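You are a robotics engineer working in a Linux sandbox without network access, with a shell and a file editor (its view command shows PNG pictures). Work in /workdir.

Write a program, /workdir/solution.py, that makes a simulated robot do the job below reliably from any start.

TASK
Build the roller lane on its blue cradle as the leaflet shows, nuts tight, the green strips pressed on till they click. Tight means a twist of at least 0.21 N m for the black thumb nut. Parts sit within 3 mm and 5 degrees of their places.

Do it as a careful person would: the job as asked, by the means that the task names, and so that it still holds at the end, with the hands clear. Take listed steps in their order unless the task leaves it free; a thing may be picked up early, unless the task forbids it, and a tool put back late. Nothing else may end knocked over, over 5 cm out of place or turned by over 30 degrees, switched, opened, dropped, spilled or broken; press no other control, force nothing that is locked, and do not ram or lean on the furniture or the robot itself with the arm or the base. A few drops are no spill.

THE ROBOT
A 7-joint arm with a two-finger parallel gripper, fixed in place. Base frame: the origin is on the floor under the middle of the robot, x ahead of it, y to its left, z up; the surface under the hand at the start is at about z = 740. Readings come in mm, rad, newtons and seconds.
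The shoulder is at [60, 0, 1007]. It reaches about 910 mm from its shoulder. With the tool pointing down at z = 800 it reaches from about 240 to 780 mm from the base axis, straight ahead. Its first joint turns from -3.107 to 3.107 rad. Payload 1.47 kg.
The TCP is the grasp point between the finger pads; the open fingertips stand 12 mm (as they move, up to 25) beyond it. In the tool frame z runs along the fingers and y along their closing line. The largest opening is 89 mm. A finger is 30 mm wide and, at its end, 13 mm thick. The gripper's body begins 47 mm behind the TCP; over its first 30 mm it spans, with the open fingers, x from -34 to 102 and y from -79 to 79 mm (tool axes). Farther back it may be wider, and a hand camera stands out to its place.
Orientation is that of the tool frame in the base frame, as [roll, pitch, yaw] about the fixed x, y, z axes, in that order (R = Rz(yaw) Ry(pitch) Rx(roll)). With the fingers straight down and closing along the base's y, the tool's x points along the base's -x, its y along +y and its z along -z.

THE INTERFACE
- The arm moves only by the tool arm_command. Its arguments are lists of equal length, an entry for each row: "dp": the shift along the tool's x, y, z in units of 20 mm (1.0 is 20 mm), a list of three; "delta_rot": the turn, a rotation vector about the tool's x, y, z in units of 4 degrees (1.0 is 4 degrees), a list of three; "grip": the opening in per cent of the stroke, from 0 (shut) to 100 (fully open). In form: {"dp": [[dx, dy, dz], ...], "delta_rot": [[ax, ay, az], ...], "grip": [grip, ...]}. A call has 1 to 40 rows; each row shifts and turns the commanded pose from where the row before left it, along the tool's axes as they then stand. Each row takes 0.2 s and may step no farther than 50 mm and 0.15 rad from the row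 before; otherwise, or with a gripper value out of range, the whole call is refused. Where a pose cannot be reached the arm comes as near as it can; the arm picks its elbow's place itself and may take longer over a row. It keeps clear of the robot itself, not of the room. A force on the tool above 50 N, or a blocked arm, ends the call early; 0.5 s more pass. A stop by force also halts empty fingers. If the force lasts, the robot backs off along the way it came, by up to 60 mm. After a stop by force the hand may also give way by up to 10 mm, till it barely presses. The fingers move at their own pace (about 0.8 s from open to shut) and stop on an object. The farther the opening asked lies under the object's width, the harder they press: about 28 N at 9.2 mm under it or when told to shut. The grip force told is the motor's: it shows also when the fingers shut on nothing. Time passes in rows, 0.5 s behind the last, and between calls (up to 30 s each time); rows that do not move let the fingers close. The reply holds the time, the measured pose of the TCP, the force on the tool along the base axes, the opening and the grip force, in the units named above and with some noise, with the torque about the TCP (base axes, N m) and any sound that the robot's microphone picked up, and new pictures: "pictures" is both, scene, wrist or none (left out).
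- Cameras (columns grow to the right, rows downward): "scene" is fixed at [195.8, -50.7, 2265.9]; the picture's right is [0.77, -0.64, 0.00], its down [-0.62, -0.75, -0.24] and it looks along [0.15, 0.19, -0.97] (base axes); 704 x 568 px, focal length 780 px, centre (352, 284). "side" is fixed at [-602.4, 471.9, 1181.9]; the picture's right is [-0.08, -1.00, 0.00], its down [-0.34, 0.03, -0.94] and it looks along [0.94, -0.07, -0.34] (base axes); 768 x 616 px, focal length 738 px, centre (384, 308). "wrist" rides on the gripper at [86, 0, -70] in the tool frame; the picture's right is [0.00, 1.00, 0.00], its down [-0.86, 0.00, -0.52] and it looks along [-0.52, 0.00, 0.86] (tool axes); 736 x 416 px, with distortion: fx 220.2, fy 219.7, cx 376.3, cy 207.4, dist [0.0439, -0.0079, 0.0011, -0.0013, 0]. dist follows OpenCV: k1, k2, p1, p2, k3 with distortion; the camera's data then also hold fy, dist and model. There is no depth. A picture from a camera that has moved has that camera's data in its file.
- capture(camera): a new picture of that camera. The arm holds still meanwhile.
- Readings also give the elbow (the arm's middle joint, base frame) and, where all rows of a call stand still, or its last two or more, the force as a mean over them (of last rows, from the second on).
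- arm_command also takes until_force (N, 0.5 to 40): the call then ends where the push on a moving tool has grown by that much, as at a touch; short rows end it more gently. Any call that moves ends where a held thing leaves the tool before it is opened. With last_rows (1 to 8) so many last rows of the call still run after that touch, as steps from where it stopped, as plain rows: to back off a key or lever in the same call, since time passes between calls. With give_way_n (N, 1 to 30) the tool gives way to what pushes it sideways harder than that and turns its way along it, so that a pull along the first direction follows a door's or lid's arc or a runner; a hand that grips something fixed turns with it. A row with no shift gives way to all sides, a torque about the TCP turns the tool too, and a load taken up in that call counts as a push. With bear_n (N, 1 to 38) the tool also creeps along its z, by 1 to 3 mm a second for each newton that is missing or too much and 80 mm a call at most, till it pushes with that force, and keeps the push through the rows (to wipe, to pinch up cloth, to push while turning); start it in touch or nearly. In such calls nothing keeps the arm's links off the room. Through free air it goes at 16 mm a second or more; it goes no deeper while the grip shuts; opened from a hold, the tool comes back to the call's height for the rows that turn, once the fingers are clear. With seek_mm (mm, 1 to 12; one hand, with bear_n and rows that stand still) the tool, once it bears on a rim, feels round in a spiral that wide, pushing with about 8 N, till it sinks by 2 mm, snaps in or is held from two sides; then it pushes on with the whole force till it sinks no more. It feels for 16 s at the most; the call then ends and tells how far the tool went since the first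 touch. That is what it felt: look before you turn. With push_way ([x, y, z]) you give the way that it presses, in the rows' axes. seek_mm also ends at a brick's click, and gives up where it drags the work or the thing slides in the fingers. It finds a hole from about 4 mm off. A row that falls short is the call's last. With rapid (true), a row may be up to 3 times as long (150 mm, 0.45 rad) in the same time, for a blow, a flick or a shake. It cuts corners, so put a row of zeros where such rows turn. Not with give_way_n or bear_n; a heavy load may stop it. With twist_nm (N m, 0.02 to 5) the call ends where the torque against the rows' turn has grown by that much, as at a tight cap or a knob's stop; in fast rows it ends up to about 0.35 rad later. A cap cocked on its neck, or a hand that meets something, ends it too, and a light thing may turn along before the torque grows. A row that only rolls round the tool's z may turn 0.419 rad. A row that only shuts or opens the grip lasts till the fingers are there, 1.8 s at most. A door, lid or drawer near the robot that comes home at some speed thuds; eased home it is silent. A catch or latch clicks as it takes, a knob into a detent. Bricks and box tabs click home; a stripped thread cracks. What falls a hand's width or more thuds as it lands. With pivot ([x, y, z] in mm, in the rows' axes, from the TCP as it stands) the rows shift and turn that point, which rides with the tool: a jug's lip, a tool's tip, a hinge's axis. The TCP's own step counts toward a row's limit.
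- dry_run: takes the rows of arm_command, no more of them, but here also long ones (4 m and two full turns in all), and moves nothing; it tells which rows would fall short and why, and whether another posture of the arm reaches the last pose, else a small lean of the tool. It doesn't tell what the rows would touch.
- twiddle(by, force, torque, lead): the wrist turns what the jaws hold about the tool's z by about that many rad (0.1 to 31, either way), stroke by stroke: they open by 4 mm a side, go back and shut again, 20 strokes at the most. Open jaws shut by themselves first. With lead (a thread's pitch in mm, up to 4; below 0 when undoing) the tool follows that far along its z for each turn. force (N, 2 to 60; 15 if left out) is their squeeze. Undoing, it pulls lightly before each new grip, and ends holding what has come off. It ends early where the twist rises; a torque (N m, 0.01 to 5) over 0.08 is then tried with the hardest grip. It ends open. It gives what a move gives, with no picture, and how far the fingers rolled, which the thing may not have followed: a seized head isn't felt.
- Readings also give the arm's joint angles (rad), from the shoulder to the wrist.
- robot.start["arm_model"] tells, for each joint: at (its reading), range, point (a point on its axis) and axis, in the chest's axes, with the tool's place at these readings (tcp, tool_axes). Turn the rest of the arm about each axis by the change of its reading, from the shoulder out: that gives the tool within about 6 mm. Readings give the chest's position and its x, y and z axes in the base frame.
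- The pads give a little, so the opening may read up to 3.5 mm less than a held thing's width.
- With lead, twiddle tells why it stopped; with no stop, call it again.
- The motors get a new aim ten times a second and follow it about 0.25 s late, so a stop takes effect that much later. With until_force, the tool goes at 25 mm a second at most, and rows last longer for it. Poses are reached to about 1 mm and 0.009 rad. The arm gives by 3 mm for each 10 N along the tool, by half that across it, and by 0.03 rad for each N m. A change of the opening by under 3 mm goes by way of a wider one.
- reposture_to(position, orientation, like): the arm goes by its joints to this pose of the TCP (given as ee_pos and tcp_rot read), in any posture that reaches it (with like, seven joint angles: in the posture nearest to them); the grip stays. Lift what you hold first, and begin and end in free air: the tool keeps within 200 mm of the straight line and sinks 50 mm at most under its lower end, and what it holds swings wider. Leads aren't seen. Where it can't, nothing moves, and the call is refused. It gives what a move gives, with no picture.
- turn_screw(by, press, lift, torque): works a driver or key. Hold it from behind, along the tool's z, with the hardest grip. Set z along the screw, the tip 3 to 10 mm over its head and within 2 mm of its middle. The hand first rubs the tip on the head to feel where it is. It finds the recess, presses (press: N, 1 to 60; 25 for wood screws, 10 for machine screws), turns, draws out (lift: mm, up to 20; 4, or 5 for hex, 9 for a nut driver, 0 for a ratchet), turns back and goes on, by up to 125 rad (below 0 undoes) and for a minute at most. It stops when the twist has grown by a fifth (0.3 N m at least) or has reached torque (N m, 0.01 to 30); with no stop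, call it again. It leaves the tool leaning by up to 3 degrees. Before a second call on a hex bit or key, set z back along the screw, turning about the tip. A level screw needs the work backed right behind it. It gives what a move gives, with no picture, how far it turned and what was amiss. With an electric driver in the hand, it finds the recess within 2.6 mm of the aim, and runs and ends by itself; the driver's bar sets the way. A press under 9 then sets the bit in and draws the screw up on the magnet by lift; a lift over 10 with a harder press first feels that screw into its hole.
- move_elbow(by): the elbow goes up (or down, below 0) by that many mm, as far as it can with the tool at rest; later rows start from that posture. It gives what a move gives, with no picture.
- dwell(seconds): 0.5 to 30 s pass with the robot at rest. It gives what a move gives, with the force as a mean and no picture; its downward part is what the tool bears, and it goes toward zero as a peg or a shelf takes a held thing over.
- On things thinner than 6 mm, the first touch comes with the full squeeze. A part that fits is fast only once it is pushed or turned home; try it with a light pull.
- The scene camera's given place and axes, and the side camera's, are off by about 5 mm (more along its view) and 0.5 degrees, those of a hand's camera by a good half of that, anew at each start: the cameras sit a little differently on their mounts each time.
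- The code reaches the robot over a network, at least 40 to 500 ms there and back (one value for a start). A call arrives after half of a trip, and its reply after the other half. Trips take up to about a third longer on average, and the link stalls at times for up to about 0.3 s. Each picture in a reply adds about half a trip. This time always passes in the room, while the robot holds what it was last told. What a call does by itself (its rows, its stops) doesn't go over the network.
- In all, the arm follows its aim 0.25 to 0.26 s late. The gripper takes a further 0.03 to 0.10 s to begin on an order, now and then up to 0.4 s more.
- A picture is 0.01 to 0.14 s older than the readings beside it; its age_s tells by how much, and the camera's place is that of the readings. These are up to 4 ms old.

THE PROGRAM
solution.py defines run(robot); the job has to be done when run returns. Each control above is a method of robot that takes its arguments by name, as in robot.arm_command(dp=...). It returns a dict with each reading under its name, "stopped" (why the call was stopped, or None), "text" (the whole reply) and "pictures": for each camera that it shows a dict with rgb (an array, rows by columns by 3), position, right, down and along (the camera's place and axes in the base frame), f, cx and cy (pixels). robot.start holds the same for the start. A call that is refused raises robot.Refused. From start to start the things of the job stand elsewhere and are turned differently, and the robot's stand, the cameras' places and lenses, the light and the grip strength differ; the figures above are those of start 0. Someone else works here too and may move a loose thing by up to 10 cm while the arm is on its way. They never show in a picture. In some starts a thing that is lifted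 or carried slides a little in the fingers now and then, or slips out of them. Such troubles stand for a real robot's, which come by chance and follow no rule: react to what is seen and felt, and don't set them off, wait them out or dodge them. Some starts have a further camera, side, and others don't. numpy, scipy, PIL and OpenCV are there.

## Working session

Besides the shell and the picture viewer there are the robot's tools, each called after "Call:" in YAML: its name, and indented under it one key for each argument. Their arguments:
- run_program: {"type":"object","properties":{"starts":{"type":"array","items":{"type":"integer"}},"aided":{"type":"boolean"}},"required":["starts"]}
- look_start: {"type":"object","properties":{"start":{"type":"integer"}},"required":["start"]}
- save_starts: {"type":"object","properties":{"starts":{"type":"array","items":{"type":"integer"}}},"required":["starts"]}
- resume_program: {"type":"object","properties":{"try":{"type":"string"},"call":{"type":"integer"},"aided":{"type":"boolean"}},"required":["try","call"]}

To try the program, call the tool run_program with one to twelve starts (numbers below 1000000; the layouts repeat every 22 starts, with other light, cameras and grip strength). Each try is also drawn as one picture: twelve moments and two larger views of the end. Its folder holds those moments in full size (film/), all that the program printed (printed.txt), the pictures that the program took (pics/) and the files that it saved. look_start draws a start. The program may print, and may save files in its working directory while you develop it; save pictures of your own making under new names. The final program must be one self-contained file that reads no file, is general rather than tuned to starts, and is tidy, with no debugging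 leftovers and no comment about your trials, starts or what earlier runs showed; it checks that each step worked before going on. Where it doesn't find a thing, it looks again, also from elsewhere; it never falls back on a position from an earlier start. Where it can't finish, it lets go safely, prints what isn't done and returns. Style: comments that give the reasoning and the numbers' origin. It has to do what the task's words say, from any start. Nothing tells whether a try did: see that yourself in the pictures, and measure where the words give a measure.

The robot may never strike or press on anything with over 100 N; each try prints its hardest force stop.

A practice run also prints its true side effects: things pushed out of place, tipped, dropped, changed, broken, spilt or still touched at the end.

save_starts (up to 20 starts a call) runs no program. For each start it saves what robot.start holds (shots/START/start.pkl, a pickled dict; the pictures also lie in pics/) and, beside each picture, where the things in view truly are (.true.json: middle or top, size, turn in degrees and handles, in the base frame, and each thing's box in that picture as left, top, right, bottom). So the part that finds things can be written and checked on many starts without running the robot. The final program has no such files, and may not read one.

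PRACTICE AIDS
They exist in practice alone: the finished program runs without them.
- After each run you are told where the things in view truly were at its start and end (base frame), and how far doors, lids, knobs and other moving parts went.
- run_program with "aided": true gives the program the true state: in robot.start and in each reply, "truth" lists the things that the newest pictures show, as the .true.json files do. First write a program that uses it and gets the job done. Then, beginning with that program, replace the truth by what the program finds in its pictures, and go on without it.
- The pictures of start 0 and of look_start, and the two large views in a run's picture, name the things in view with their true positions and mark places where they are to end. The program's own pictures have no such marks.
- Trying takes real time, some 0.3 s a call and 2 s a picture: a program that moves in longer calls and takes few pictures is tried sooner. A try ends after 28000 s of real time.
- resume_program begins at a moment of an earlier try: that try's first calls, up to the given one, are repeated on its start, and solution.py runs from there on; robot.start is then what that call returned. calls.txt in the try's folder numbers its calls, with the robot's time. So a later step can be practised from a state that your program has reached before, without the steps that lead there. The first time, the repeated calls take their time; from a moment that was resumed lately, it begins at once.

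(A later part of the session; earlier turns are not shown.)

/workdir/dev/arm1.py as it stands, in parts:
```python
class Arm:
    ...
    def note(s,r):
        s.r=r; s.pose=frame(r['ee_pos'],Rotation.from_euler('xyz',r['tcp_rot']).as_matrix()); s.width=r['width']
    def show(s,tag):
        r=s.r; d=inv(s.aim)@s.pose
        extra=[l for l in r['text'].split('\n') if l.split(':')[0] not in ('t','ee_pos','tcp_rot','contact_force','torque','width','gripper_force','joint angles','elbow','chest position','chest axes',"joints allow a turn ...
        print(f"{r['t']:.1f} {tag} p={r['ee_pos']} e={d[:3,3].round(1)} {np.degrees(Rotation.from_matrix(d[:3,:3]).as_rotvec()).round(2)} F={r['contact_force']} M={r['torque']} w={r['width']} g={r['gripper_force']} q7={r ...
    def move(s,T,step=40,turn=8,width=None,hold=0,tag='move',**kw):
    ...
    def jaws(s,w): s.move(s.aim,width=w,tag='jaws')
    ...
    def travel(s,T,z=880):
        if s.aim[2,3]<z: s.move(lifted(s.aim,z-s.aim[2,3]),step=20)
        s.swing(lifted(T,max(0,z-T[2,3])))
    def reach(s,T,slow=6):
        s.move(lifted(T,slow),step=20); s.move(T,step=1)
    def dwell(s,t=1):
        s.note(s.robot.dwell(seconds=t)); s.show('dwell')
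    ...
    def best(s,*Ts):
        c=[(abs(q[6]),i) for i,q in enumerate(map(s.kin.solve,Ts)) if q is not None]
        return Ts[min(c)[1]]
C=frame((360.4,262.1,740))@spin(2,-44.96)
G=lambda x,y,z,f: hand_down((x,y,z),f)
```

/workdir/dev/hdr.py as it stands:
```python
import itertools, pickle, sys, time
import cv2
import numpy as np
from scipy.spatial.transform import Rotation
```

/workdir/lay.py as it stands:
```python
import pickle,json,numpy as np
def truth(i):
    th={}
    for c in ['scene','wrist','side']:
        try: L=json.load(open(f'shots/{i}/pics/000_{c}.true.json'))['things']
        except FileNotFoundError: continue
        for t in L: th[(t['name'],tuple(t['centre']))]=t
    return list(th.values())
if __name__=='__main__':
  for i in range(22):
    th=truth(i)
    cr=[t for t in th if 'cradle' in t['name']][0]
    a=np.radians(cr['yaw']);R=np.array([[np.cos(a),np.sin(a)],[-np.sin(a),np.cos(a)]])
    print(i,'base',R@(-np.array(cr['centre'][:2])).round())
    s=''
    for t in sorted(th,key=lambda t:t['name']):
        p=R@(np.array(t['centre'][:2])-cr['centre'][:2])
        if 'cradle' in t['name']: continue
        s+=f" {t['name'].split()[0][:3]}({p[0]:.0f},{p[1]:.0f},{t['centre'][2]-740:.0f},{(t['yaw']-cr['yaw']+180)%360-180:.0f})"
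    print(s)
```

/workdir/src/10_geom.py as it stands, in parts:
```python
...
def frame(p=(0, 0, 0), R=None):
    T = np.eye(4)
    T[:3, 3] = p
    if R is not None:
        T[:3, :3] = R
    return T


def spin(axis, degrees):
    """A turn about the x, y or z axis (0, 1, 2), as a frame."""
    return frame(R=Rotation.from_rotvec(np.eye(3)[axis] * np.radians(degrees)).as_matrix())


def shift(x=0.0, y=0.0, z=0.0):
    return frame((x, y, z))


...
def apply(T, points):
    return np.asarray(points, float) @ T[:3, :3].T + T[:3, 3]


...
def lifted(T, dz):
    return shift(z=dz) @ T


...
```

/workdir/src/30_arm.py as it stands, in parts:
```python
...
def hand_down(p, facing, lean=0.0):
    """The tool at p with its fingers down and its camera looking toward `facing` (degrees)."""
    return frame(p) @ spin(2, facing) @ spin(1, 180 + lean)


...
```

View /workdir/tmp/a.png

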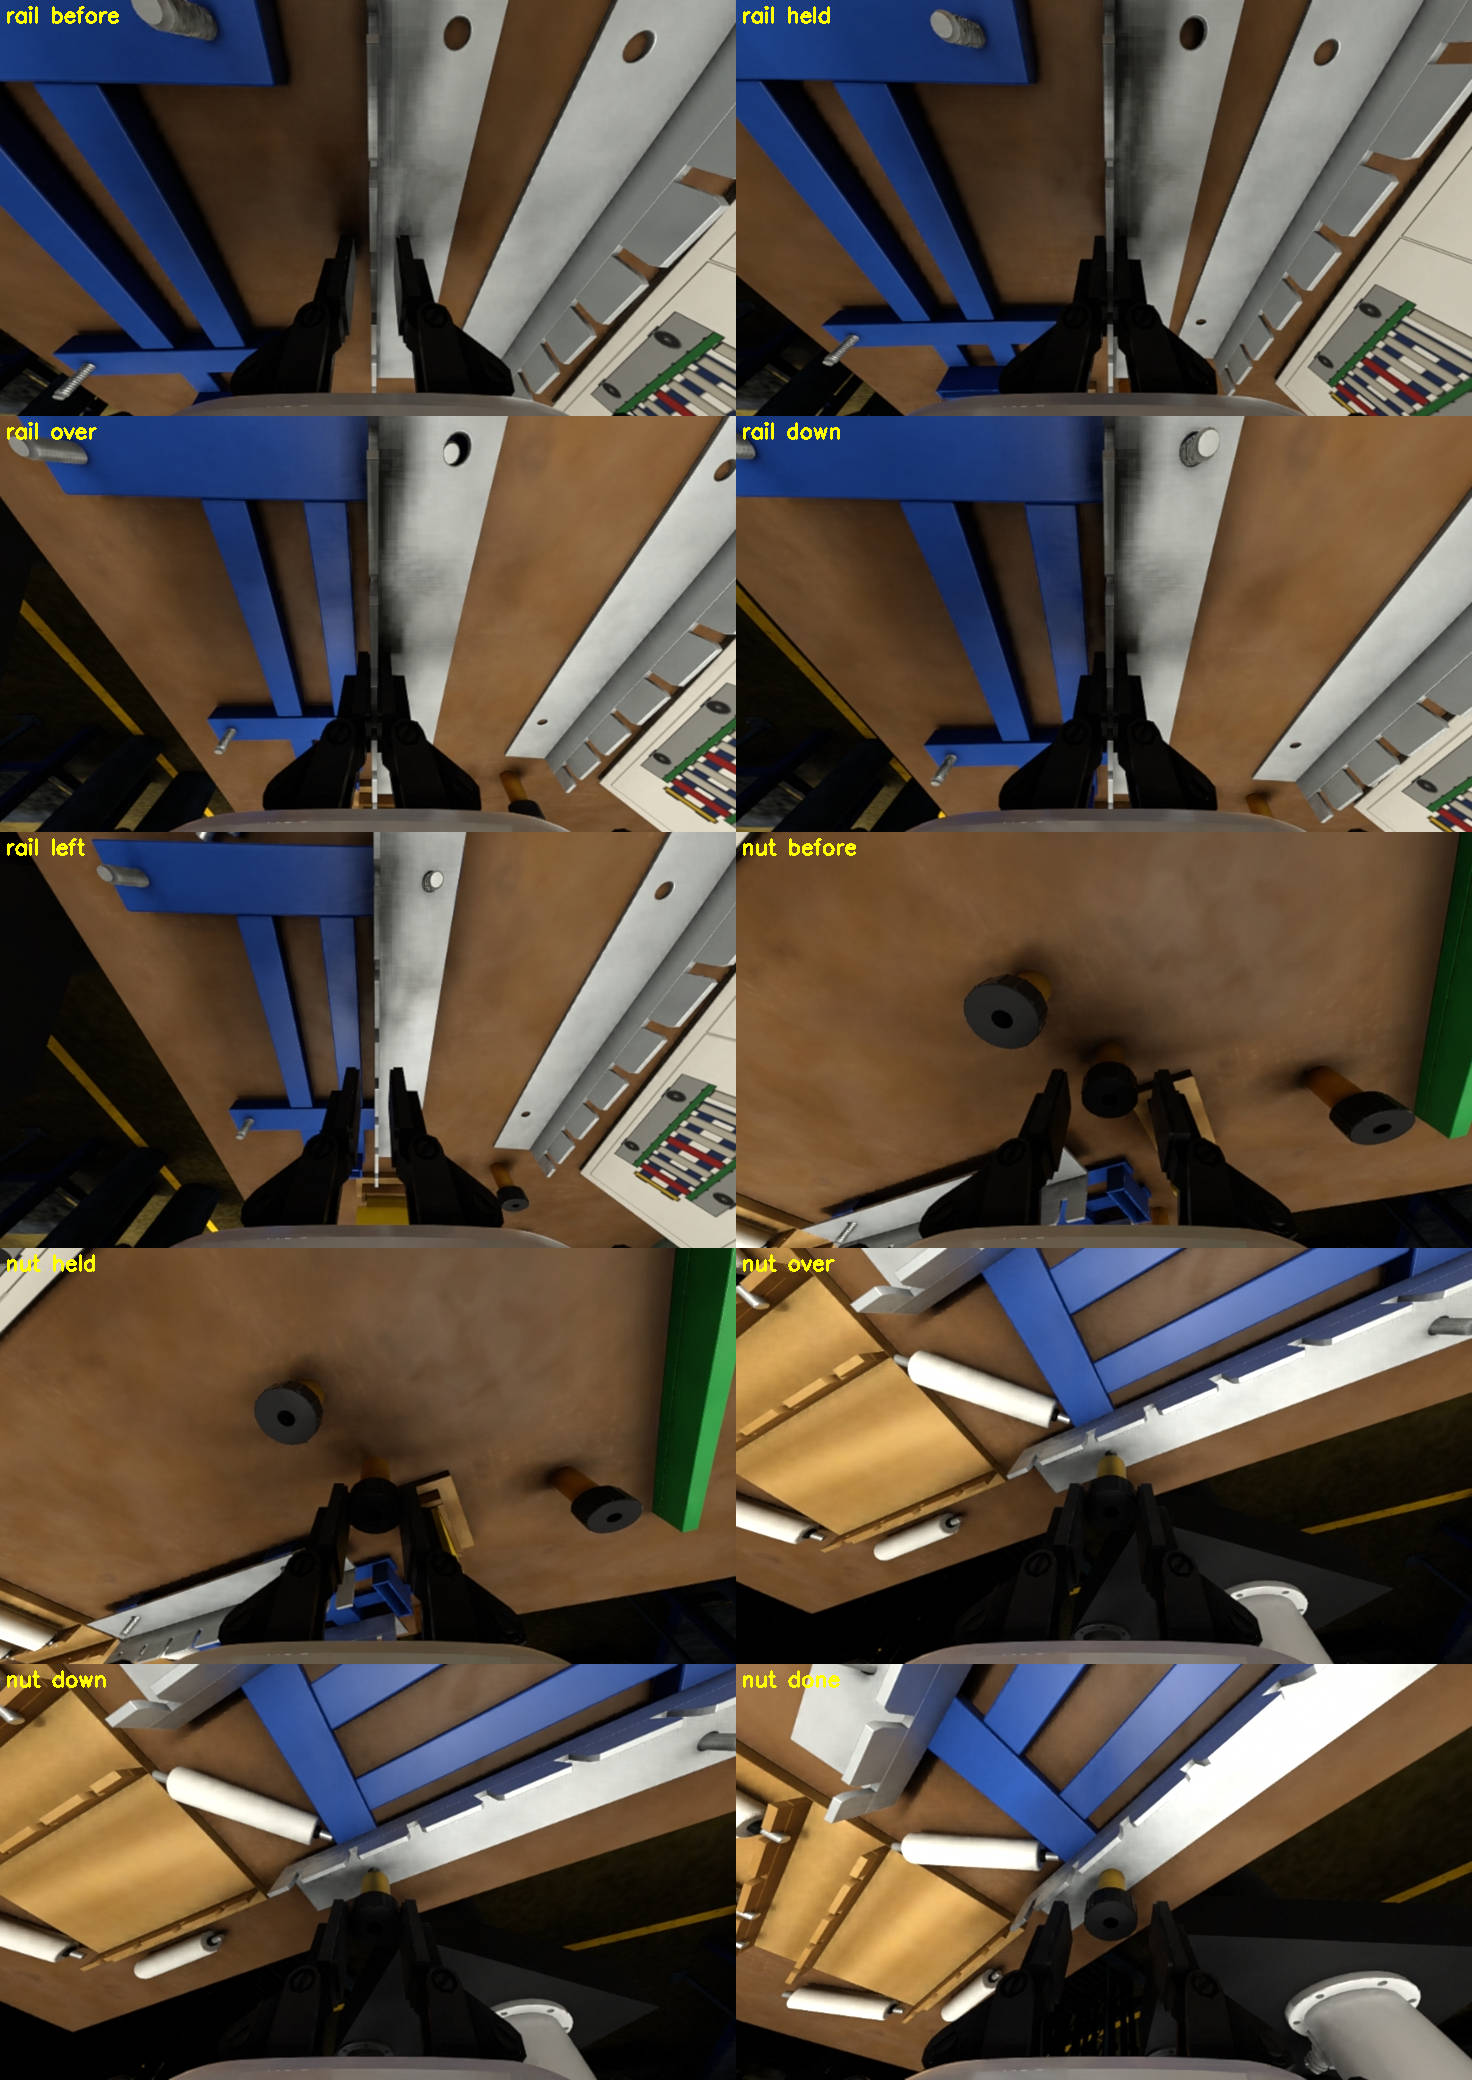

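View /workdir/start0/pics/000_scene.png

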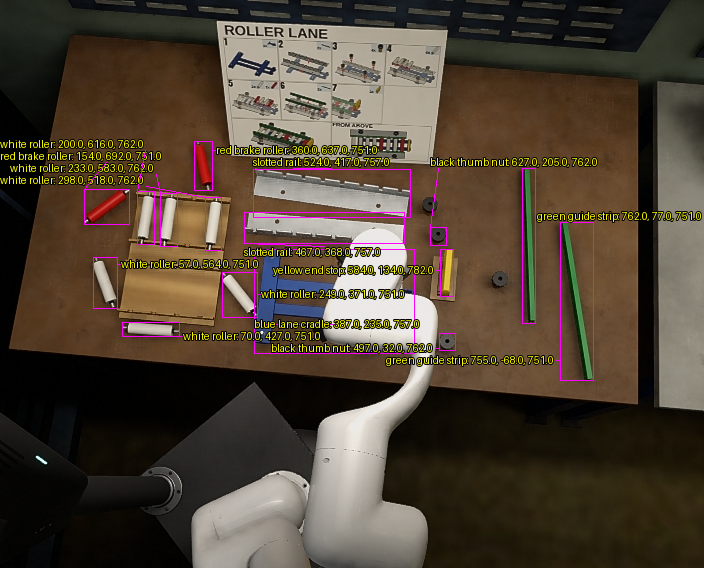

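```bash
cd /workdir; export OMP_NUM_THREADS=1 OPENBLAS_NUM_THREADS=1; python -c "
import pickle
from lay import truth
for t in truth(0): print(t)
s=pickle.load(open('shots/0/start.pkl','rb'))
print(s.keys()); print(s['arm_model'])
"; head -30 runs/007_start0/printed.txt | cut -c1-200 | head -3
```

```text
{'name': 'blue lane cradle', 'centre': [387.0, 235.0, 757.0], 'size': [306.0, 192.0, 35.0], 'yaw': -45.0, 'tilt': 0, 'foot_top_z': [740.0, 775.0], 'box': [374, 309, 575, 413]}
{'name': 'slotted rail', 'centre': [467.0, 368.0, 757.0], 'size': [320.0, 46.0, 34.0], 'yaw': -45.0, 'tilt': 0, 'foot_top_z': [740.0, 774.0], 'box': [313, 297, 467, 376]}
{'name': 'slotted rail', 'centre': [524.0, 417.0, 757.0], 'size': [320.0, 46.0, 34.0], 'yaw': 131.0, 'tilt': 0, 'foot_top_z': [740.0, 774.0], 'box': [276, 283, 437, 359]}
{'name': 'white roller', 'centre': [57.0, 564.0, 751.0], 'size': [112.0, 22.0, 22.0], 'yaw': 73.0, 'tilt': 8, 'foot_top_z': [739.0, 763.0], 'box': [191, 470, 295, 502]}
{'name': 'white roller', 'centre': [70.0, 427.0, 751.0], 'size': [112.0, 22.0, 22.0], 'yaw': 136.0, 'tilt': 8, 'foot_top_z': [739.0, 763.0], 'box': [337, 448, 409, 501]}
{'name': 'white roller', 'centre': [298.0, 518.0, 762.0], 'size': [112.0, 22.0, 22.0], 'yaw': 45.0, 'tilt': 0, 'foot_top_z': [751.0, 773.0], 'box': [267, 359, 327, 389]}
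{'name': 'white roller', 'centre': [233.0, 583.0, 762.0], 'size': [112.0, 22.0, 22.0], 'yaw': 45.0, 'tilt': 0, 'foot_top_z': [751.0, 773.0], 'box': [212, 381, 273, 415]}
{'name': 'red brake roller', 'centre': [154.0, 692.0, 751.0], 'size': [112.0, 22.0, 22.0], 'yaw': 0.0, 'tilt': 8, 'foot_top_z': [739.0, 763.0], 'box': [126, 416, 155, 455]}
{'name': 'white roller', 'centre': [249.0, 371.0, 751.0], 'size': [112.0, 22.0, 22.0], 'yaw': -91.0, 'tilt': 58, 'foot_top_z': [736.0, 766.0], 'box': [366, 386, 453, 405]}
{'name': 'white roller', 'centre': [200.0, 616.0, 762.0], 'size': [112.0, 22.0, 22.0], 'yaw': 45.0, 'tilt': 0, 'foot_top_z': [751.0, 773.0], 'box': [182, 393, 242, 429]}
{'name': 'red brake roller', 'centre': [360.0, 637.0, 751.0], 'size': [112.0, 22.0, 22.0], 'yaw': 65.0, 'tilt': 8, 'foot_top_z': [739.0, 763.0], 'box': [178, 354, 248, 377]}
{'name': 'yellow end stop', 'centre': [584.0, 134.0, 782.0], 'size': [14.0, 84.0, 66.0], 'yaw': -46.0, 'tilt': 0, 'foot_top_z': [749.0, 815.0], 'box': [503, 264, 551, 304]}
{'name': 'green guide strip', 'centre': [755.0, -68.0, 751.0], 'size': [320.0, 10.0, 22.0], 'yaw': -125.0, 'tilt': 0, 'foot_top_z': [740.0, 762.0], 'box': [525, 256, 690, 292]}
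{'name': 'green guide strip', 'centre': [762.0, 77.0, 751.0], 'size': [320.0, 10.0, 22.0], 'yaw': 49.0, 'tilt': 0, 'foot_top_z': [740.0, 762.0], 'box': [459, 254, 610, 295]}
{'name': 'black thumb nut', 'centre': [627.0, 205.0, 762.0], 'size': [30.0, 30.0, 44.0], 'yaw': 126.0, 'tilt': 0, 'foot_top_z': [740.0, 784.0], 'box': [471, 277, 489, 305]}
{'name': 'black thumb nut', 'centre': [497.0, 32.0, 762.0], 'size': [30.0, 30.0, 44.0], 'yaw': 39.0, 'tilt': 0, 'foot_top_z': [740.0, 784.0], 'box': [591, 299, 611, 329]}
dict_keys(['stopped', 'text', 't', 'ee_pos', 'tcp_rot', 'contact_force', 'torque', 'width', 'gripper_force', 'joint angles', 'elbow', 'chest position', 'chest axes', 'pictures', 'arm_model'])
{'at': [1.2877, -0.56426, -0.67963, 2.17206, -0.3461, 1.43518, -2.40419], 'range': [[-3.05433, 3.05433], [-2.02458, 2.05949], [-3.05433, 3.05433], [-0.05236, 3.15905], [-3.05433, 3.05433], [-1.65806, 3.10669], [-3.05433, 3.05433]], 'point': [[60.0, 0.0, 0.0], [60.0, 0.0, 0.0], [16.2, -150.4, 247.6], [57.5, -126.5, 269.4], [333.8, 88.8, 295.4], [333.8, 88.8, 295.4], [390.0, 139.8, 198.4]], 'axis': [[0.0, 0.0, 1.0], [-0.9602, 0.2794, 0.0], [-0.1494, -0.5134, 0.845], [-0.5984, 0.7273, 0.3361], [0.7336, 0.6661, -0.1351], [-0.6722, 0.7403, -0.0001], [0.0001, 0.0, -1.0]], 'slides': [False, False, False, False, False, False, False], 'tcp': [390.1, 139.8, 48.6], 'tool_axes': [[-1.0, 0.0002, -0.0001], [0.0002, 1.0, 0.0], [0.0001, 0.0, -1.0]]}
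1.5 jaws p=[390.4, 139.9, 1055.8] e=[-0.2  0.  -0.1] [0. 0. 0.] F=[0.3, -1.0, -0.2] M=[0.01, -0.02, 0.01] w=22.1 g=0.0 q7=-2.405 ['mean force: [-0.04, 0.09, -0.12]']
3.2 swing p=[452.8, 354.1, 879.7] e=[-0.3  0.8  0.3] [0.38 0.11 0.05] F=[-0.1, -1.0, 0.8] M=[0.02, 0.02, -0.01] w=22.1 g=0.0 q7=-1.618 []
5.0 move p=[451.5, 354.0, 779.9] e=[ 0.6 -0.2 -0.9] [ 0.09 -0.   -0.06] F=[0.3, 0.3, 0.6] M=[0.02, -0.04, 0.01] w=22.1 g=0.1 q7=-1.606 []
```

```bash
cd /workdir; export OMP_NUM_THREADS=1 OPENBLAS_NUM_THREADS=1; python - <<'E'
import pickle
s=pickle.load(open('shots/0/start.pkl','rb'))
open('dev/model0.py','w').write('MODEL0='+repr(s['arm_model'])+'\n')
E
cat > dev/t2.py <<'E'
def tr(a,name,near):
    v=a.robot.capture(camera='wrist')
    a.views.append(dict(tag=name,p=a.pose[:3,3],R=a.pose[:3,:3],w=a.width,pic=v['pictures']['wrist']))
    for t in v.get('truth',[]):
        if np.linalg.norm(np.array(t['centre'][:2])-near[:2])<45: print('   truth',name,t['name'],t['centre'],t['yaw'],t['tilt'],t['foot_top_z'])
def roll(a,rad,dz=0,step=0.41,**kw):
    n=int(np.ceil(abs(rad)/step))
    r=a.robot.arm_command(dp=[[0,0,dz/n/20]]*n,delta_rot=[[0,0,np.degrees(rad/n)/4]]*n,grip=[a.grip]*n,**kw)
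    a.note(r); a.aim=a.aim@shift(z=dz)@spin(2,np.degrees(rad)); a.show('roll'); return r['stopped']
def run(robot):
    robot.start.setdefault('arm_model',MODEL0)
    a=Arm(robot)
    dst=C@shift(100,-79,19)
    A=hand_down((430,73,798.5),190); B=hand_down(apply(dst,[0,0,58.5]),200)
    a.jaws(46); a.travel(A); tr(a,'nut',A[:3,3]); a.reach(A); a.jaws(0)
    a.move(lifted(a.aim,20),step=5)
    a.travel(B); a.reach(lifted(B,19)); tr(a,'nut over',B[:3,3])
    a.move(lifted(B,-2),step=1,until_force=4); a.dwell(); tr(a,'nut down',B[:3,3])
    a.jaws(38); tr(a,'nut let go',B[:3,3])
    roll(a,-2.6-a.r['joint angles'][6])
    for k in range(5):
        a.jaws(0); roll(a,5.2,dz=5.2/6.283*1.25,twist_nm=0.1); tr(a,'turned',B[:3,3]); a.jaws(38); tr(a,'open',B[:3,3]); roll(a,-5.2)
    a.move(lifted(a.aim,40),step=10)
    # rollers
    for k,(x,y,z,yaw) in enumerate([(298,518,762,45),(233,583,762,45),(70,427,751,136)]):
        src=frame((x,y,z))@spin(2,yaw); dst=C@shift(-140+40*k,0,37)@spin(2,90)
        g=[G(0,0,17.5,0),G(0,0,17.5,180)]
        S=a.best(*[src@x for x in g]); D=a.best(*[dst@x for x in g])
        a.jaws(34); a.travel(S); a.reach(S); tr(a,'roller before',S[:3,3]); a.jaws(0)
        a.move(lifted(a.aim,25),step=5); a.dwell(); tr(a,'roller held',S[:3,3])
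        D=D@shift(x=[0,1.5,-3][k])
        a.travel(D); a.reach(lifted(D,20)); tr(a,'roller over',D[:3,3]); a.dwell()
        a.move(lifted(D,-2),step=1,until_force=4); a.dwell(); tr(a,'roller down',D[:3,3]); print('above seat',a.pose[2,3]-D[2,3])
        a.jaws(28); a.move(lifted(a.aim,50),step=10); tr(a,'roller left',D[:3,3])
    for k,(x,y,yaw) in enumerate([(762,77,49),(755,-68,-125)]):
        src=frame((x,y,740))@spin(2,yaw); dst=C@shift(0,[49.5,-49.5][k],44)
        g=[G(0,0,34,0),G(0,0,34,180)]
        S=a.best(*[src@x for x in g]); D=a.best(*[dst@x for x in g])
        a.jaws(26); a.travel(S); a.reach(S); tr(a,'strip before',S[:3,3]); a.jaws(0)
        a.move(lifted(a.aim,25),step=5); a.dwell(); tr(a,'strip held',S[:3,3])
        a.travel(D); a.reach(lifted(D,10)); tr(a,'strip over',D[:3,3]); a.dwell()
        a.move(lifted(D,-2),step=1,until_force=4); a.dwell(); tr(a,'strip down',D[:3,3]); print('above seat',a.pose[2,3]-D[2,3])
        for i in range(9):
            a.move(lifted(a.aim,-1.5),step=0.75,hold=2); print('above seat',a.pose[2,3]-D[2,3])
            if a.r['contact_force'][2]>36: break
        tr(a,'strip pressed',D[:3,3])
        a.jaws(20); a.move(lifted(a.aim,50),step=10); tr(a,'strip left',D[:3,3])
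    src=frame((584,134,749))@spin(2,-46); dst=C@shift(178.6,0,7.5)
    g=[G(0,0,76,90),G(0,0,76,270)]
    S=a.best(*[src@x for x in g]); D=a.best(*[dst@x for x in g])
    a.jaws(30); a.travel(S); a.reach(S); tr(a,'stop before',S[:3,3]); a.jaws(0)
    a.move(lifted(a.aim,45),step=5); a.dwell(); tr(a,'stop held',S[:3,3])
    a.travel(D); a.reach(lifted(D,25)); tr(a,'stop over',D[:3,3]); a.dwell()
    a.move(lifted(D,-4),step=1,until_force=5); a.dwell(); tr(a,'stop down',D[:3,3]); print('above seat',a.pose[2,3]-D[2,3])
    for i in range(3):
        a.move(lifted(a.aim,-1.5),step=0.75,hold=2); print('above seat',a.pose[2,3]-D[2,3])
    a.jaws(24); a.move(lifted(a.aim,50),step=10); tr(a,'stop left',D[:3,3])
    pickle.dump(a.views,open('views.pkl','wb'))
E
cat dev/hdr.py src/10_geom.py src/30_arm.py dev/arm1.py dev/model0.py dev/t2.py > solution.py
```

```text
(no output)
```

Call:
resume_program:
  try: "007_start0"
  call: 87
  aided: true

```text
start 0: the program ran to its end; ended at 549 s after 205 calls; force stops 0; side effects: none; picture: runs/008_start0/film.png
truly, at the start (base frame, mm): blue lane cradle middle [387.0, 235.0, 757.0], turned -45.0 degrees; slotted rail middle [467.0, 368.0, 757.0], turned -45.0 degrees; slotted rail middle [524.0, 417.0, 757.0], turned 131.0 degrees; white roller middle [57.0, 564.0, 751.0], turned 73.0 degrees; white roller middle [70.0, 427.0, 751.0], turned 136.0 degrees; white roller middle [298.0, 518.0, 762.0], turned 45.0 degrees; white roller middle [233.0, 583.0, 762.0], turned 45.0 degrees; red brake roller middle [154.0, 692.0, 751.0], turned 0.0 degrees; white roller middle [249.0, 371.0, 751.0], turned -91.0 degrees; white roller middle [200.0, 616.0, 762.0], turned 45.0 degrees; red brake roller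 middle [360.0, 637.0, 751.0], turned 65.0 degrees; yellow end stop middle [584.0, 134.0, 782.0], turned -46.0 degrees; green guide strip middle [755.0, -68.0, 751.0], turned -125.0 degrees; green guide strip middle [762.0, 77.0, 751.0], turned 49.0 degrees; black thumb nut middle [627.0, 205.0, 762.0], turned 126.0 degrees; black thumb nut middle [497.0, 32.0, 762.0], turned 39.0 degrees
truly, at the end (base frame, mm): blue lane cradle middle [387.0, 235.0, 757.0], turned -45.0 degrees; slotted rail middle [411.0, 313.0, 773.0], turned -45.0 degrees; slotted rail middle [310.0, 212.0, 773.0], turned 135.0 degrees; white roller middle [57.0, 564.0, 751.0], turned 73.0 degrees; white roller middle [318.0, 306.0, 777.0], turned 45.0 degrees; white roller middle [261.0, 360.0, 777.0], turned 45.0 degrees; white roller middle [290.0, 333.0, 777.0], turned 45.0 degrees; red brake roller middle [154.0, 692.0, 751.0], turned 0.0 degrees; white roller middle [249.0, 371.0, 751.0], turned -92.0 degrees; white roller middle [201.0, 616.0, 762.0], turned 45.0 degrees; red brake roller middle [360.0, 637.0, 751.0], turned 65.0 degrees; yellow end stop middle [487.0, 136.0, 781.0], turned -45.0 degrees; green guide strip middle [326.0, 228.0, 795.0], turned 135.0 degrees; green guide strip middle [396.0, 298.0, 795.0], turned -45.0 degrees; black thumb nut middle [234.0, 276.0, 781.0], turned 102.0 degrees; black thumb nut middle [375.0, 135.0, 783.0], turned -20.0 degrees
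, -0.76]']
   truth stop held yellow end stop [584.0, 133.0, 828.0] -46.0 0 [795.0, 861.0]
527.8 move p=[584.5, 133.8, 880.3] e=[ 0.2  0.5 -0.3] [ 0.09 -0.11  0.11] F=[-0.3, -1.1, -1.2] M=[0.01, 0.0, -0.02] w=14.2 g=28.2 q7=-0.517 []
529.0 swing p=[487.0, 136.6, 880.3] e=[ 0.7 -0.3 -0.3] [0.03 0.   0.12] F=[0.3, 0.1, 0.3] M=[-0.03, 0.01, 0.01] w=14.2 g=27.8 q7=-0.473 []
530.0 move p=[487.3, 135.6, 854.3] e=[0.2 0.6 0.2] [ 0.03 -0.11  0.12] F=[-0.5, 0.2, -0.9] M=[0.04, 0.01, 0.02] w=14.2 g=27.8 q7=-0.471 []
531.8 move p=[487.4, 135.7, 848.7] e=[ 0.3  0.6 -0.2] [0.03 0.   0.12] F=[-0.6, 0.0, -0.3] M=[-0.02, -0.01, 0.0] w=14.2 g=28.1 q7=-0.471 []
   truth stop over yellow end stop [487.0, 135.0, 806.0] -45.0 1 [773.0, 839.0]
533.5 dwell p=[487.4, 135.7, 848.6] e=[ 0.3  0.6 -0.1] [ 0.03 -0.11  0.12] F=[-0.2, 0.1, -1.3] M=[0.02, 0.0, 0.02] w=14.2 g=28.2 q7=-0.471 ['mean force: [-0.08, -0.12, -0.68]']
539.8 move p=[486.9, 136.3, 823.8] e=[ 0.4 -0.2  0. ] [ 0.03 -0.11  0.12] F=[-0.3, -0.2, -0.1] M=[0.02, 0.01, -0.03] w=14.2 g=27.6 q7=-0.468 ["stopped in row 28: the force on the tool changed by as much as was asked; the commanded pose now lies on the row's line, as far along as the tool got"]
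541.4 dwell p=[486.9, 136.3, 823.8] e=[ 0.4 -0.2  0. ] [ 0.03 -0.11  0.12] F=[0.4, 0.3, 0.7] M=[-0.04, 0.01, -0.01] w=14.2 g=28.2 q7=-0.468 ['mean force: [0.1, 0.04, 0.39]']
   truth stop down yellow end stop [487.0, 136.0, 781.0] -45.0 0 [748.0, 814.0]
above seat 0.2999999999999545
542.9 move p=[487.0, 136.3, 823.8] e=[ 0.4 -0.1 -1.5] [ 0.03 -0.11  0.12] F=[-0.2, -0.3, 2.7] M=[-0.04, 0.0, 0.0] w=14.2 g=28.3 q7=-0.468 ['mean force: [-0.68, -0.18, 2.37]']
above seat 0.2999999999999545
544.3 move p=[487.2, 136.3, 823.8] e=[ 0.6  0.  -3. ] [ 0.09 -0.11  0.12] F=[-3.1, -2.1, 7.0] M=[-0.01, 0.14, 0.03] w=14.2 g=27.7 q7=-0.469 ['mean force: [-2.49, -1.12, 7.01]']
above seat 0.2999999999999545
545.7 move p=[487.3, 136.2, 823.8] e=[ 0.6  0.2 -4.5] [ 0.09 -0.11  0.12] F=[-3.1, -1.5, 8.4] M=[0.01, 0.17, 0.03] w=14.2 g=27.3 q7=-0.471 ['mean force: [-3.42, -1.35, 9.12]']
above seat 0.2999999999999545
547.1 jaws p=[486.9, 136.1, 823.7] e=[ 0.2 -0.1 -4.4] [ 0.03 -0.11  0.12] F=[-0.1, -0.4, -0.5] M=[0.01, -0.02, -0.02] w=24.0 g=0.1 q7=-0.468 ['mean force: [-0.24, 0.03, 0.34]']
548.7 move p=[486.8, 135.8, 869.1] e=[-0.1  0.1  0.2] [0.03 0.   0.12] F=[0.2, -0.1, 0.3] M=[0.03, 0.0, -0.02] w=24.0 g=0.0 q7=-0.473 []
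   truth stop left yellow end stop [487.0, 136.0, 781.0] -45.0 0 [748.0, 814.0]
```

```bash
cd /workdir; sed -e 's/ e=\[[^]]*\] *\[[^]]*\]//' -e 's/stopped in row \([0-9]*\): the force on the tool changed.*/STOP\1/' runs/008_start0/printed.txt | grep -v -e ' swing ' | cut -c1-210 | sed -n '5,60p'
```

```text
277.6 move p=[430.0, 73.5, 798.2] F=[-0.2, -0.2, 0.3] M=[-0.02, 0.0, 0.02] w=46.0 g=0.1 q7=0.024 []
278.9 jaws p=[430.2, 73.4, 798.4] F=[0.4, -0.6, 0.6] M=[0.01, 0.01, 0.01] w=29.7 g=28.1 q7=0.024 ['mean force: [0.27, -0.16, 0.02]']
280.3 move p=[429.9, 73.8, 819.5] F=[-0.1, 1.2, -0.7] M=[-0.01, 0.01, 0.01] w=29.7 g=28.4 q7=0.021 []
281.7 move p=[430.8, 73.0, 880.4] F=[0.5, 0.1, 0.3] M=[-0.01, 0.03, -0.03] w=29.7 g=27.9 q7=0.012 []
283.8 move p=[374.8, 135.8, 841.6] F=[-0.1, 0.8, -1.2] M=[-0.01, -0.02, 0.04] w=29.7 g=28.0 q7=0.059 []
285.6 move p=[374.9, 135.6, 837.2] F=[-0.2, 0.6, -0.6] M=[-0.02, -0.01, -0.02] w=29.2 g=28.3 q7=0.058 []
   truth nut over black thumb nut [375.0, 135.0, 800.0] 31.0 0 [778.0, 823.0]
289.0 move p=[375.4, 135.1, 824.9] F=[-0.3, -1.9, 0.0] M=[0.04, 0.0, -0.02] w=29.2 g=27.7 q7=0.058 ["STOP13
290.6 dwell p=[375.4, 135.1, 824.9] F=[-1.1, -2.8, -0.5] M=[0.0, 0.04, -0.01] w=29.2 g=28.0 q7=0.058 ['mean force: [-0.21, -2.39, -1.01]']
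   truth nut down black thumb nut [375.0, 135.0, 788.0] 31.0 0 [766.0, 810.0]
291.7 jaws p=[375.6, 135.4, 825.2] F=[0.0, 0.8, 0.7] M=[-0.01, 0.01, 0.01] w=37.7 g=0.0 q7=0.058 ['mean force: [-0.05, -0.57, 0.08]']
   truth nut let go black thumb nut [375.0, 135.0, 788.0] 31.0 0 [766.0, 810.0]
293.8 roll p=[375.8, 135.2, 825.4] F=[-0.5, -0.5, 0.0] M=[0.05, -0.01, -0.03] w=37.7 g=0.1 q7=-2.562 []
295.0 jaws p=[375.9, 134.7, 825.8] F=[0.3, -0.6, 1.4] M=[-0.09, 0.03, -0.01] w=29.6 g=27.2 q7=-2.559 ['mean force: [-0.25, -0.9, 0.2]']
298.2 roll p=[375.6, 135.5, 824.7] F=[-0.4, -0.6, 3.0] M=[-0.07, 0.05, 0.0] w=29.6 g=28.2 q7=2.532 []
   truth turned black thumb nut [375.0, 135.0, 787.0] 92.0 0 [765.0, 809.0]
299.4 jaws p=[375.6, 135.5, 824.7] F=[-0.1, 0.4, 0.3] M=[-0.01, -0.01, 0.01] w=37.9 g=0.1 q7=2.532 ['mean force: [0.09, -0.15, 0.54]']
   truth open black thumb nut [375.0, 135.0, 787.0] 92.0 0 [765.0, 809.0]
302.7 roll p=[375.6, 135.1, 823.5] F=[0.4, -0.1, -0.2] M=[0.02, -0.01, 0.0] w=37.9 g=0.0 q7=-2.58 []
303.7 jaws p=[375.6, 134.8, 823.7] F=[-0.9, -1.9, 0.1] M=[-0.03, -0.03, -0.01] w=29.8 g=28.3 q7=-2.567 ['mean force: [-0.03, -0.83, 0.22]']
306.9 roll p=[375.6, 135.3, 822.5] F=[-0.6, -0.6, 0.2] M=[0.0, 0.01, -0.01] w=29.8 g=28.4 q7=2.541 []
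   truth turned black thumb nut [375.0, 135.0, 786.0] 155.0 0 [764.0, 808.0]
308.0 jaws p=[375.6, 135.4, 822.6] F=[-0.7, 0.7, -1.1] M=[0.04, 0.0, -0.04] w=37.6 g=0.2 q7=2.539 ['mean force: [0.09, 0.32, -0.44]']
   truth open black thumb nut [375.0, 135.0, 786.0] 155.0 0 [764.0, 808.0]
311.4 roll p=[375.9, 136.5, 822.1] F=[-0.6, 0.0, -0.5] M=[0.01, 0.02, 0.01] w=37.6 g=0.0 q7=-2.566 []
312.6 jaws p=[375.8, 134.8, 822.5] F=[-0.8, -3.5, 0.9] M=[-0.06, -0.04, -0.05] w=30.1 g=28.2 q7=-2.562 ['mean force: [-0.21, -1.86, 0.76]']
315.8 roll p=[375.8, 135.4, 821.3] F=[1.0, -3.0, 0.1] M=[0.02, 0.01, 0.01] w=29.2 g=27.7 q7=2.531 []
   truth turned black thumb nut [375.0, 135.0, 785.0] -143.0 0 [763.0, 807.0]
316.9 jaws p=[375.4, 136.5, 821.5] F=[0.0, 0.3, -0.2] M=[0.0, -0.02, 0.0] w=37.5 g=0.1 q7=2.536 ['mean force: [0.5, -0.87, -0.27]']
   truth open black thumb nut [375.0, 135.0, 785.0] -143.0 0 [763.0, 807.0]
320.2 roll p=[375.0, 135.8, 821.0] F=[-0.4, -0.3, -1.0] M=[0.01, 0.01, 0.0] w=37.5 g=0.1 q7=-2.566 []
321.4 jaws p=[374.8, 135.2, 821.2] F=[-1.1, -2.9, 0.7] M=[-0.08, 0.02, 0.02] w=29.9 g=27.2 q7=-2.562 ['mean force: [-0.59, -1.47, 0.66]']
324.6 roll p=[375.1, 134.6, 820.1] F=[-1.2, -2.3, 1.6] M=[-0.02, 0.0, 0.01] w=29.9 g=28.0 q7=2.543 []
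   truth turned black thumb nut [375.0, 135.0, 784.0] -81.0 0 [762.0, 806.0]
325.8 jaws p=[376.0, 135.4, 819.4] F=[-0.2, 0.1, 0.5] M=[-0.01, 0.03, 0.0] w=37.9 g=0.0 q7=2.534 ['mean force: [-0.61, -0.58, 0.27]']
   truth open black thumb nut [375.0, 135.0, 784.0] -81.0 0 [762.0, 806.0]
329.1 roll p=[375.5, 135.9, 819.8] F=[-0.4, -0.3, -0.3] M=[-0.01, -0.01, 0.01] w=37.9 g=0.1 q7=-2.576 []
330.3 jaws p=[375.2, 135.2, 819.8] F=[-0.6, -3.1, 1.7] M=[-0.06, 0.02, -0.05] w=29.8 g=27.9 q7=-2.571 ['mean force: [-0.29, -1.9, 0.9]']
333.5 roll p=[375.4, 134.8, 818.9] F=[1.5, -4.1, 0.8] M=[-0.03, 0.0, 0.04] w=29.8 g=27.9 q7=2.555 []
   truth turned black thumb nut [375.0, 135.0, 783.0] -20.0 0 [761.0, 805.0]
335.1 jaws p=[375.2, 136.3, 818.8] F=[0.7, 0.6, -0.1] M=[-0.05, 0.02, 0.06] w=37.5 g=0.0 q7=2.55 ['mean force: [0.48, -1.77, 0.12]']
   truth open black thumb nut [375.0, 135.0, 783.0] -20.0 0 [761.0, 805.0]
338.4 roll p=[375.5, 135.1, 818.9] F=[0.5, 0.5, 1.2] M=[0.0, 0.0, -0.01] w=37.5 g=0.1 q7=-2.574 []
339.8 move p=[374.8, 135.1, 858.8] F=[-0.2, 0.3, -0.2] M=[0.01, -0.02, -0.03] w=37.5 g=0.0 q7=-2.552 []
340.6 jaws p=[374.9, 135.1, 858.8] F=[-0.1, 0.1, 0.0] M=[-0.01, 0.01, 0.02] w=33.5 g=0.1 q7=-2.552 ['mean force: [0.0, 0.04, -0.25]']
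341.6 move p=[374.3, 135.1, 877.7] F=[-0.2, 0.0, 0.8] M=[0.0, -0.02, -0.01] w=33.5 g=0.1 q7=-2.546 []
347.2 move p=[298.4, 518.2, 785.6] F=[0.4, 0.6, 0.2] M=[-0.03, -0.02, -0.03] w=33.5 g=0.1 q7=0.363 []
349.0 move p=[298.5, 518.3, 780.6] F=[0.0, 0.5, -0.2] M=[0.01, 0.03, 0.04] w=33.5 g=0.1 q7=0.363 []
   truth roller before white roller [298.0, 518.0, 762.0] 45.0 0 [751.0, 773.0]
350.4 jaws p=[298.5, 518.3, 780.6] F=[-0.4, 1.0, -0.3] M=[-0.01, 0.01, -0.03] w=21.5 g=28.1 q7=0.363 ['mean force: [-0.17, 0.15, 0.26]']
351.9 move p=[298.3, 517.9, 804.5] F=[0.6, -0.3, -1.8] M=[0.01, 0.02, 0.0] w=21.5 g=27.7 q7=0.363 []
353.5 dwell p=[298.3, 517.9, 804.2] F=[-0.8, -1.3, 0.1] M=[-0.02, 0.01, -0.03] w=21.5 g=27.8 q7=0.363 ['mean force: [-0.01, -0.01, -0.29]']
   truth roller held white roller [298.0, 518.0, 786.0] 45.0 0 [775.0, 797.0]
355.1 move p=[298.7, 517.1, 879.7] F=[1.2, 0.1, -0.7] M=[0.01, 0.02, -0.04] w=21.5 g=28.2 q7=0.361 []
357.9 move p=[261.2, 362.4, 821.9] F=[-0.3, -0.5, -0.6] M=[0.03, -0.04, 0.0] w=21.5 g=28.3 q7=0.278 []
359.7 move p=[262.1, 360.9, 814.4] F=[0.0, 0.5, -0.4] M=[-0.02, -0.02, -0.01] w=21.5 g=27.7 q7=0.274 []
```

```bash
cd /workdir; sed -e 's/ e=\[[^]]*\] *\[[^]]*\]//' -e 's/stopped in row \([0-9]*\): the force on the tool changed.*/STOP\1/' -e 's/ q7=[-0-9.]*//' runs/008_start0/printed.txt | grep -v -e ' swing ' -e 'move.*\[\]$' -e jaws | cut -c1-190 | sed -n '/roller before/,/stop before/p'
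```

```text
   truth roller before white roller [298.0, 518.0, 762.0] 45.0 0 [751.0, 773.0]
353.5 dwell p=[298.3, 517.9, 804.2] F=[-0.8, -1.3, 0.1] M=[-0.02, 0.01, -0.03] w=21.5 g=27.8 ['mean force: [-0.01, -0.01, -0.29]']
   truth roller held white roller [298.0, 518.0, 786.0] 45.0 0 [775.0, 797.0]
   truth roller over white roller [262.0, 361.0, 796.0] 45.0 0 [785.0, 807.0]
   truth roller over white roller [249.0, 371.0, 751.0] -92.0 52 [735.0, 766.0]
361.4 dwell p=[262.1, 360.9, 814.5] F=[0.9, -1.3, -0.6] M=[0.0, -0.02, -0.01] w=21.5 g=27.7 ['mean force: [-0.1, -0.24, -0.21]']
366.3 move p=[261.6, 361.1, 795.6] F=[-0.4, 0.5, 1.2] M=[0.01, -0.02, -0.04] w=21.5 g=28.0 ["STOP22
367.9 dwell p=[261.2, 360.4, 795.5] F=[0.9, 1.1, -0.3] M=[0.02, -0.02, 0.01] w=21.5 g=28.2 ['mean force: [0.33, 0.36, 0.06]']
   truth roller down white roller [261.0, 360.0, 777.0] 45.0 0 [766.0, 788.0]
   truth roller down white roller [249.0, 371.0, 751.0] -92.0 52 [735.0, 766.0]
above seat 1.0
   truth roller left white roller [261.0, 360.0, 777.0] 45.0 0 [766.0, 788.0]
   truth roller left white roller [249.0, 371.0, 751.0] -92.0 52 [735.0, 766.0]
   truth roller before white roller [233.0, 583.0, 762.0] 45.0 0 [751.0, 773.0]
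382.8 dwell p=[232.8, 582.9, 804.4] F=[0.6, 0.0, -0.3] M=[-0.01, -0.01, 0.01] w=21.5 g=28.0 ['mean force: [-0.16, -0.32, -0.59]']
   truth roller held white roller [233.0, 583.0, 787.0] 45.0 0 [776.0, 798.0]
   truth roller over white roller [261.0, 360.0, 777.0] 45.0 0 [766.0, 788.0]
   truth roller over white roller [290.0, 334.0, 797.0] 45.0 0 [786.0, 809.0]
390.8 dwell p=[290.3, 334.1, 814.9] F=[0.1, 0.1, 0.0] M=[-0.02, 0.01, -0.01] w=21.5 g=28.3 ['mean force: [0.24, -0.1, -0.21]']
393.8 move p=[290.5, 333.5, 806.0] F=[-0.8, -0.5, 1.1] M=[-0.02, -0.01, -0.01] w=21.5 g=27.8 ["STOP12
395.3 dwell p=[290.5, 333.5, 806.0] F=[0.0, -1.2, 0.3] M=[-0.01, -0.03, -0.02] w=21.5 g=27.8 ['mean force: [-0.51, -0.5, 0.03]']
   truth roller down white roller [261.0, 360.0, 777.0] 45.0 0 [766.0, 788.0]
   truth roller down white roller [291.0, 334.0, 788.0] 45.0 0 [777.0, 799.0]
above seat 11.5
   truth roller left white roller [261.0, 360.0, 777.0] 45.0 0 [766.0, 788.0]
   truth roller left white roller [291.0, 334.0, 777.0] 45.0 0 [766.0, 788.0]
   truth roller before white roller [70.0, 427.0, 751.0] 136.0 8 [739.0, 763.0]
410.4 dwell p=[70.2, 427.1, 793.2] F=[0.5, 0.0, -1.2] M=[0.04, 0.04, -0.03] w=21.9 g=27.9 ['mean force: [-0.02, 0.15, -0.43]']
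   truth roller held white roller [71.0, 426.0, 770.0] 136.0 0 [759.0, 782.0]
   truth roller over white roller [315.0, 302.0, 793.0] 45.0 2 [781.0, 804.0]
   truth roller over white roller [291.0, 334.0, 777.0] 45.0 0 [766.0, 788.0]
418.8 dwell p=[315.8, 302.7, 814.6] F=[0.9, 0.1, -1.2] M=[0.0, -0.02, 0.0] w=21.9 g=28.3 ['mean force: [-0.12, 0.34, -0.3]']
420.4 move p=[315.9, 302.7, 812.5] F=[0.2, 0.3, 0.1] M=[-0.01, -0.01, 0.01] w=21.9 g=28.1 ["STOP6
422.0 dwell p=[315.9, 302.7, 812.5] F=[0.6, -1.0, 0.5] M=[-0.03, 0.04, 0.01] w=21.9 g=27.6 ['mean force: [-0.05, 0.29, 0.67]']
   truth roller down white roller [315.0, 302.0, 791.0] 45.0 2 [779.0, 802.0]
   truth roller down white roller [291.0, 334.0, 777.0] 45.0 0 [766.0, 788.0]
above seat 18.0
   truth roller left white roller [315.0, 302.0, 785.0] 45.0 8 [766.0, 803.0]
   truth roller left white roller [291.0, 334.0, 777.0] 45.0 0 [766.0, 788.0]
   truth strip before green guide strip [762.0, 77.0, 751.0] 49.0 0 [740.0, 762.0]
438.0 dwell p=[762.9, 77.9, 799.0] F=[0.1, 0.0, -1.0] M=[0.02, 0.0, 0.01] w=10.0 g=28.2 ['mean force: [0.14, 0.09, -0.92]']
   truth strip held green guide strip [762.0, 78.0, 776.0] 49.0 0 [765.0, 787.0]
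   truth strip over slotted rail [411.0, 313.0, 773.0] -45.0 0 [756.0, 790.0]
   truth strip over green guide strip [395.0, 297.0, 805.0] -45.0 0 [794.0, 816.0]
447.7 dwell p=[395.5, 297.2, 828.1] F=[-0.2, 0.4, -0.5] M=[0.05, -0.01, 0.0] w=10.0 g=27.4 ['mean force: [-0.09, 0.08, -0.59]']
451.0 move p=[395.4, 297.3, 818.4] F=[0.3, -0.4, 0.2] M=[0.05, 0.0, -0.06] w=10.0 g=27.8 ['heard: snap', "STOP12
452.6 dwell p=[395.4, 297.3, 818.4] F=[0.5, 0.3, 0.1] M=[0.05, 0.03, -0.05] w=10.0 g=27.9 ['mean force: [-0.39, -0.13, 0.17]']
   truth strip down slotted rail [411.0, 313.0, 773.0] -45.0 0 [756.0, 790.0]
   truth strip down green guide strip [396.0, 297.0, 795.0] -45.0 0 [784.0, 806.0]
above seat 0.39999999999997726
454.1 move p=[395.4, 297.3, 818.4] F=[-0.2, -0.9, 2.4] M=[-0.04, 0.04, -0.04] w=10.0 g=28.0 ['mean force: [-0.99, -0.97, 2.46]']
above seat 0.39999999999997726
455.5 move p=[395.4, 297.3, 818.4] F=[-1.5, -1.1, 7.0] M=[-0.04, 0.06, -0.02] w=10.0 g=27.8 ['mean force: [-2.54, -1.75, 6.79]']
above seat 0.39999999999997726
456.9 move p=[395.5, 297.3, 818.4] F=[-3.4, -3.8, 11.9] M=[-0.05, 0.11, -0.04] w=10.0 g=27.2 ['mean force: [-3.5, -3.86, 10.99]']
above seat 0.39999999999997726
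458.3 move p=[395.5, 297.3, 818.4] F=[-4.2, -2.6, 13.7] M=[-0.07, 0.11, -0.07] w=10.0 g=28.3 ['mean force: [-4.55, -3.99, 13.3]']
above seat 0.39999999999997726
459.7 move p=[395.5, 297.4, 818.4] F=[-5.9, -5.4, 17.7] M=[-0.11, 0.17, -0.06] w=10.0 g=28.2 ['mean force: [-6.17, -5.69, 16.95]']
above seat 0.39999999999997726
461.1 move p=[395.5, 297.4, 818.4] F=[-8.9, -7.0, 20.4] M=[-0.16, 0.19, -0.02] w=10.0 g=28.1 ['mean force: [-7.73, -6.69, 21.42]']
above seat 0.39999999999997726
462.5 move p=[395.6, 297.5, 818.4] F=[-8.6, -7.4, 23.8] M=[-0.2, 0.2, -0.11] w=10.0 g=28.4 ['mean force: [-8.4, -7.43, 23.59]']
above seat 0.39999999999997726
463.9 move p=[395.6, 297.5, 818.3] F=[-10.5, -9.2, 28.0] M=[-0.18, 0.22, -0.05] w=10.0 g=28.4 ['mean force: [-10.29, -9.07, 27.5]']
above seat 0.2999999999999545
465.2 move p=[395.6, 297.5, 818.3] F=[-9.8, -10.8, 29.1] M=[-0.2, 0.3, -0.02] w=10.0 g=28.2 ['mean force: [-9.56, -10.68, 29.99]']
above seat 0.2999999999999545
   truth strip pressed slotted rail [411.0, 313.0, 773.0] -45.0 0 [756.0, 790.0]
   truth strip pressed green guide strip [396.0, 298.0, 795.0] -45.0 0 [784.0, 806.0]
   truth strip left slotted rail [411.0, 313.0, 773.0] -45.0 0 [756.0, 790.0]
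   truth strip left green guide strip [396.0, 298.0, 795.0] -45.0 0 [784.0, 806.0]
   truth strip before green guide strip [755.0, -68.0, 751.0] -125.0 0 [740.0, 762.0]
482.7 dwell p=[755.0, -67.6, 799.8] F=[0.4, -0.4, -0.5] M=[-0.01, 0.01, -0.02] w=10.0 g=28.0 ['mean force: [0.07, 0.0, -0.64]']
   truth strip held green guide strip [755.0, -68.0, 777.0] -125.0 0 [766.0, 788.0]
   truth strip over slotted rail [310.0, 212.0, 773.0] 135.0 0 [756.0, 790.0]
   truth strip over green guide strip [326.0, 228.0, 805.0] 136.0 1 [792.0, 818.0]
492.8 dwell p=[325.3, 226.4, 828.1] F=[0.5, 0.7, -0.4] M=[-0.02, -0.01, -0.01] w=10.0 g=28.0 ['mean force: [-0.02, -0.1, 0.7]']
495.4 move p=[325.5, 227.3, 821.1] F=[0.5, 1.2, -2.7] M=[-0.07, -0.03, -0.05] w=10.0 g=27.9 ['heard: snap', "STOP10
497.0 dwell p=[325.5, 227.3, 821.1] F=[0.1, 1.1, -3.6] M=[-0.06, -0.04, -0.05] w=10.0 g=27.6 ['mean force: [0.58, 0.92, -3.01]']
   truth strip down slotted rail [310.0, 212.0, 773.0] 135.0 0 [756.0, 790.0]
   truth strip down green guide strip [325.0, 227.0, 795.0] 135.0 0 [784.0, 806.0]
above seat 3.1000000000000227
498.5 move p=[325.5, 227.3, 821.1] F=[-2.4, 2.9, 1.6] M=[-0.14, 0.01, -0.06] w=10.0 g=27.4 ['mean force: [-2.1, 2.86, 0.9]']
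above seat 3.1000000000000227
499.9 move p=[325.5, 227.3, 821.1] F=[-3.2, -1.6, 4.3] M=[-0.07, -0.03, -0.03] w=10.0 g=27.9 ['mean force: [-2.02, -1.43, 4.34]']
above seat 3.1000000000000227
501.3 move p=[325.5, 227.3, 821.1] F=[-3.1, -2.9, 10.0] M=[-0.11, 0.03, -0.01] w=10.0 g=27.7 ['mean force: [-4.13, -3.35, 9.12]']
above seat 3.1000000000000227
502.7 move p=[325.5, 227.4, 821.1] F=[-5.8, -4.2, 13.6] M=[-0.19, 0.09, -0.04] w=10.0 g=28.4 ['mean force: [-6.18, -4.87, 14.2]']
above seat 3.1000000000000227
504.1 move p=[325.5, 227.4, 821.1] F=[-6.3, -5.3, 16.0] M=[-0.18, 0.1, -0.04] w=10.0 g=27.8 ['mean force: [-7.13, -5.2, 17.04]']
above seat 3.1000000000000227
505.4 move p=[325.6, 227.4, 821.1] F=[-8.3, -6.8, 21.1] M=[-0.21, 0.14, -0.04] w=10.0 g=28.0 ['mean force: [-8.68, -6.75, 21.88]']
above seat 3.1000000000000227
506.8 move p=[325.6, 227.4, 821.1] F=[-9.9, -9.2, 26.5] M=[-0.21, 0.2, -0.08] w=10.0 g=28.0 ['mean force: [-10.04, -8.05, 26.39]']
above seat 3.1000000000000227
508.2 move p=[325.6, 227.4, 821.1] F=[-11.4, -9.0, 29.2] M=[-0.21, 0.19, -0.02] w=10.0 g=28.4 ['mean force: [-10.8, -8.68, 28.83]']
above seat 3.1000000000000227
509.6 move p=[325.6, 227.4, 821.0] F=[-13.3, -9.7, 33.0] M=[-0.29, 0.25, 0.02] w=10.0 g=28.2 ['mean force: [-12.94, -10.43, 33.87]']
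above seat 3.0
   truth strip pressed slotted rail [310.0, 212.0, 773.0] 135.0 0 [756.0, 790.0]
   truth strip pressed green guide strip [325.0, 227.0, 795.0] 135.0 0 [784.0, 806.0]
   truth strip left slotted rail [310.0, 212.0, 773.0] 135.0 0 [756.0, 790.0]
   truth strip left green guide strip [326.0, 228.0, 795.0] 135.0 0 [784.0, 806.0]
   truth stop before yellow end stop [584.0, 134.0, 782.0] -46.0 0 [749.0, 815.0]
```

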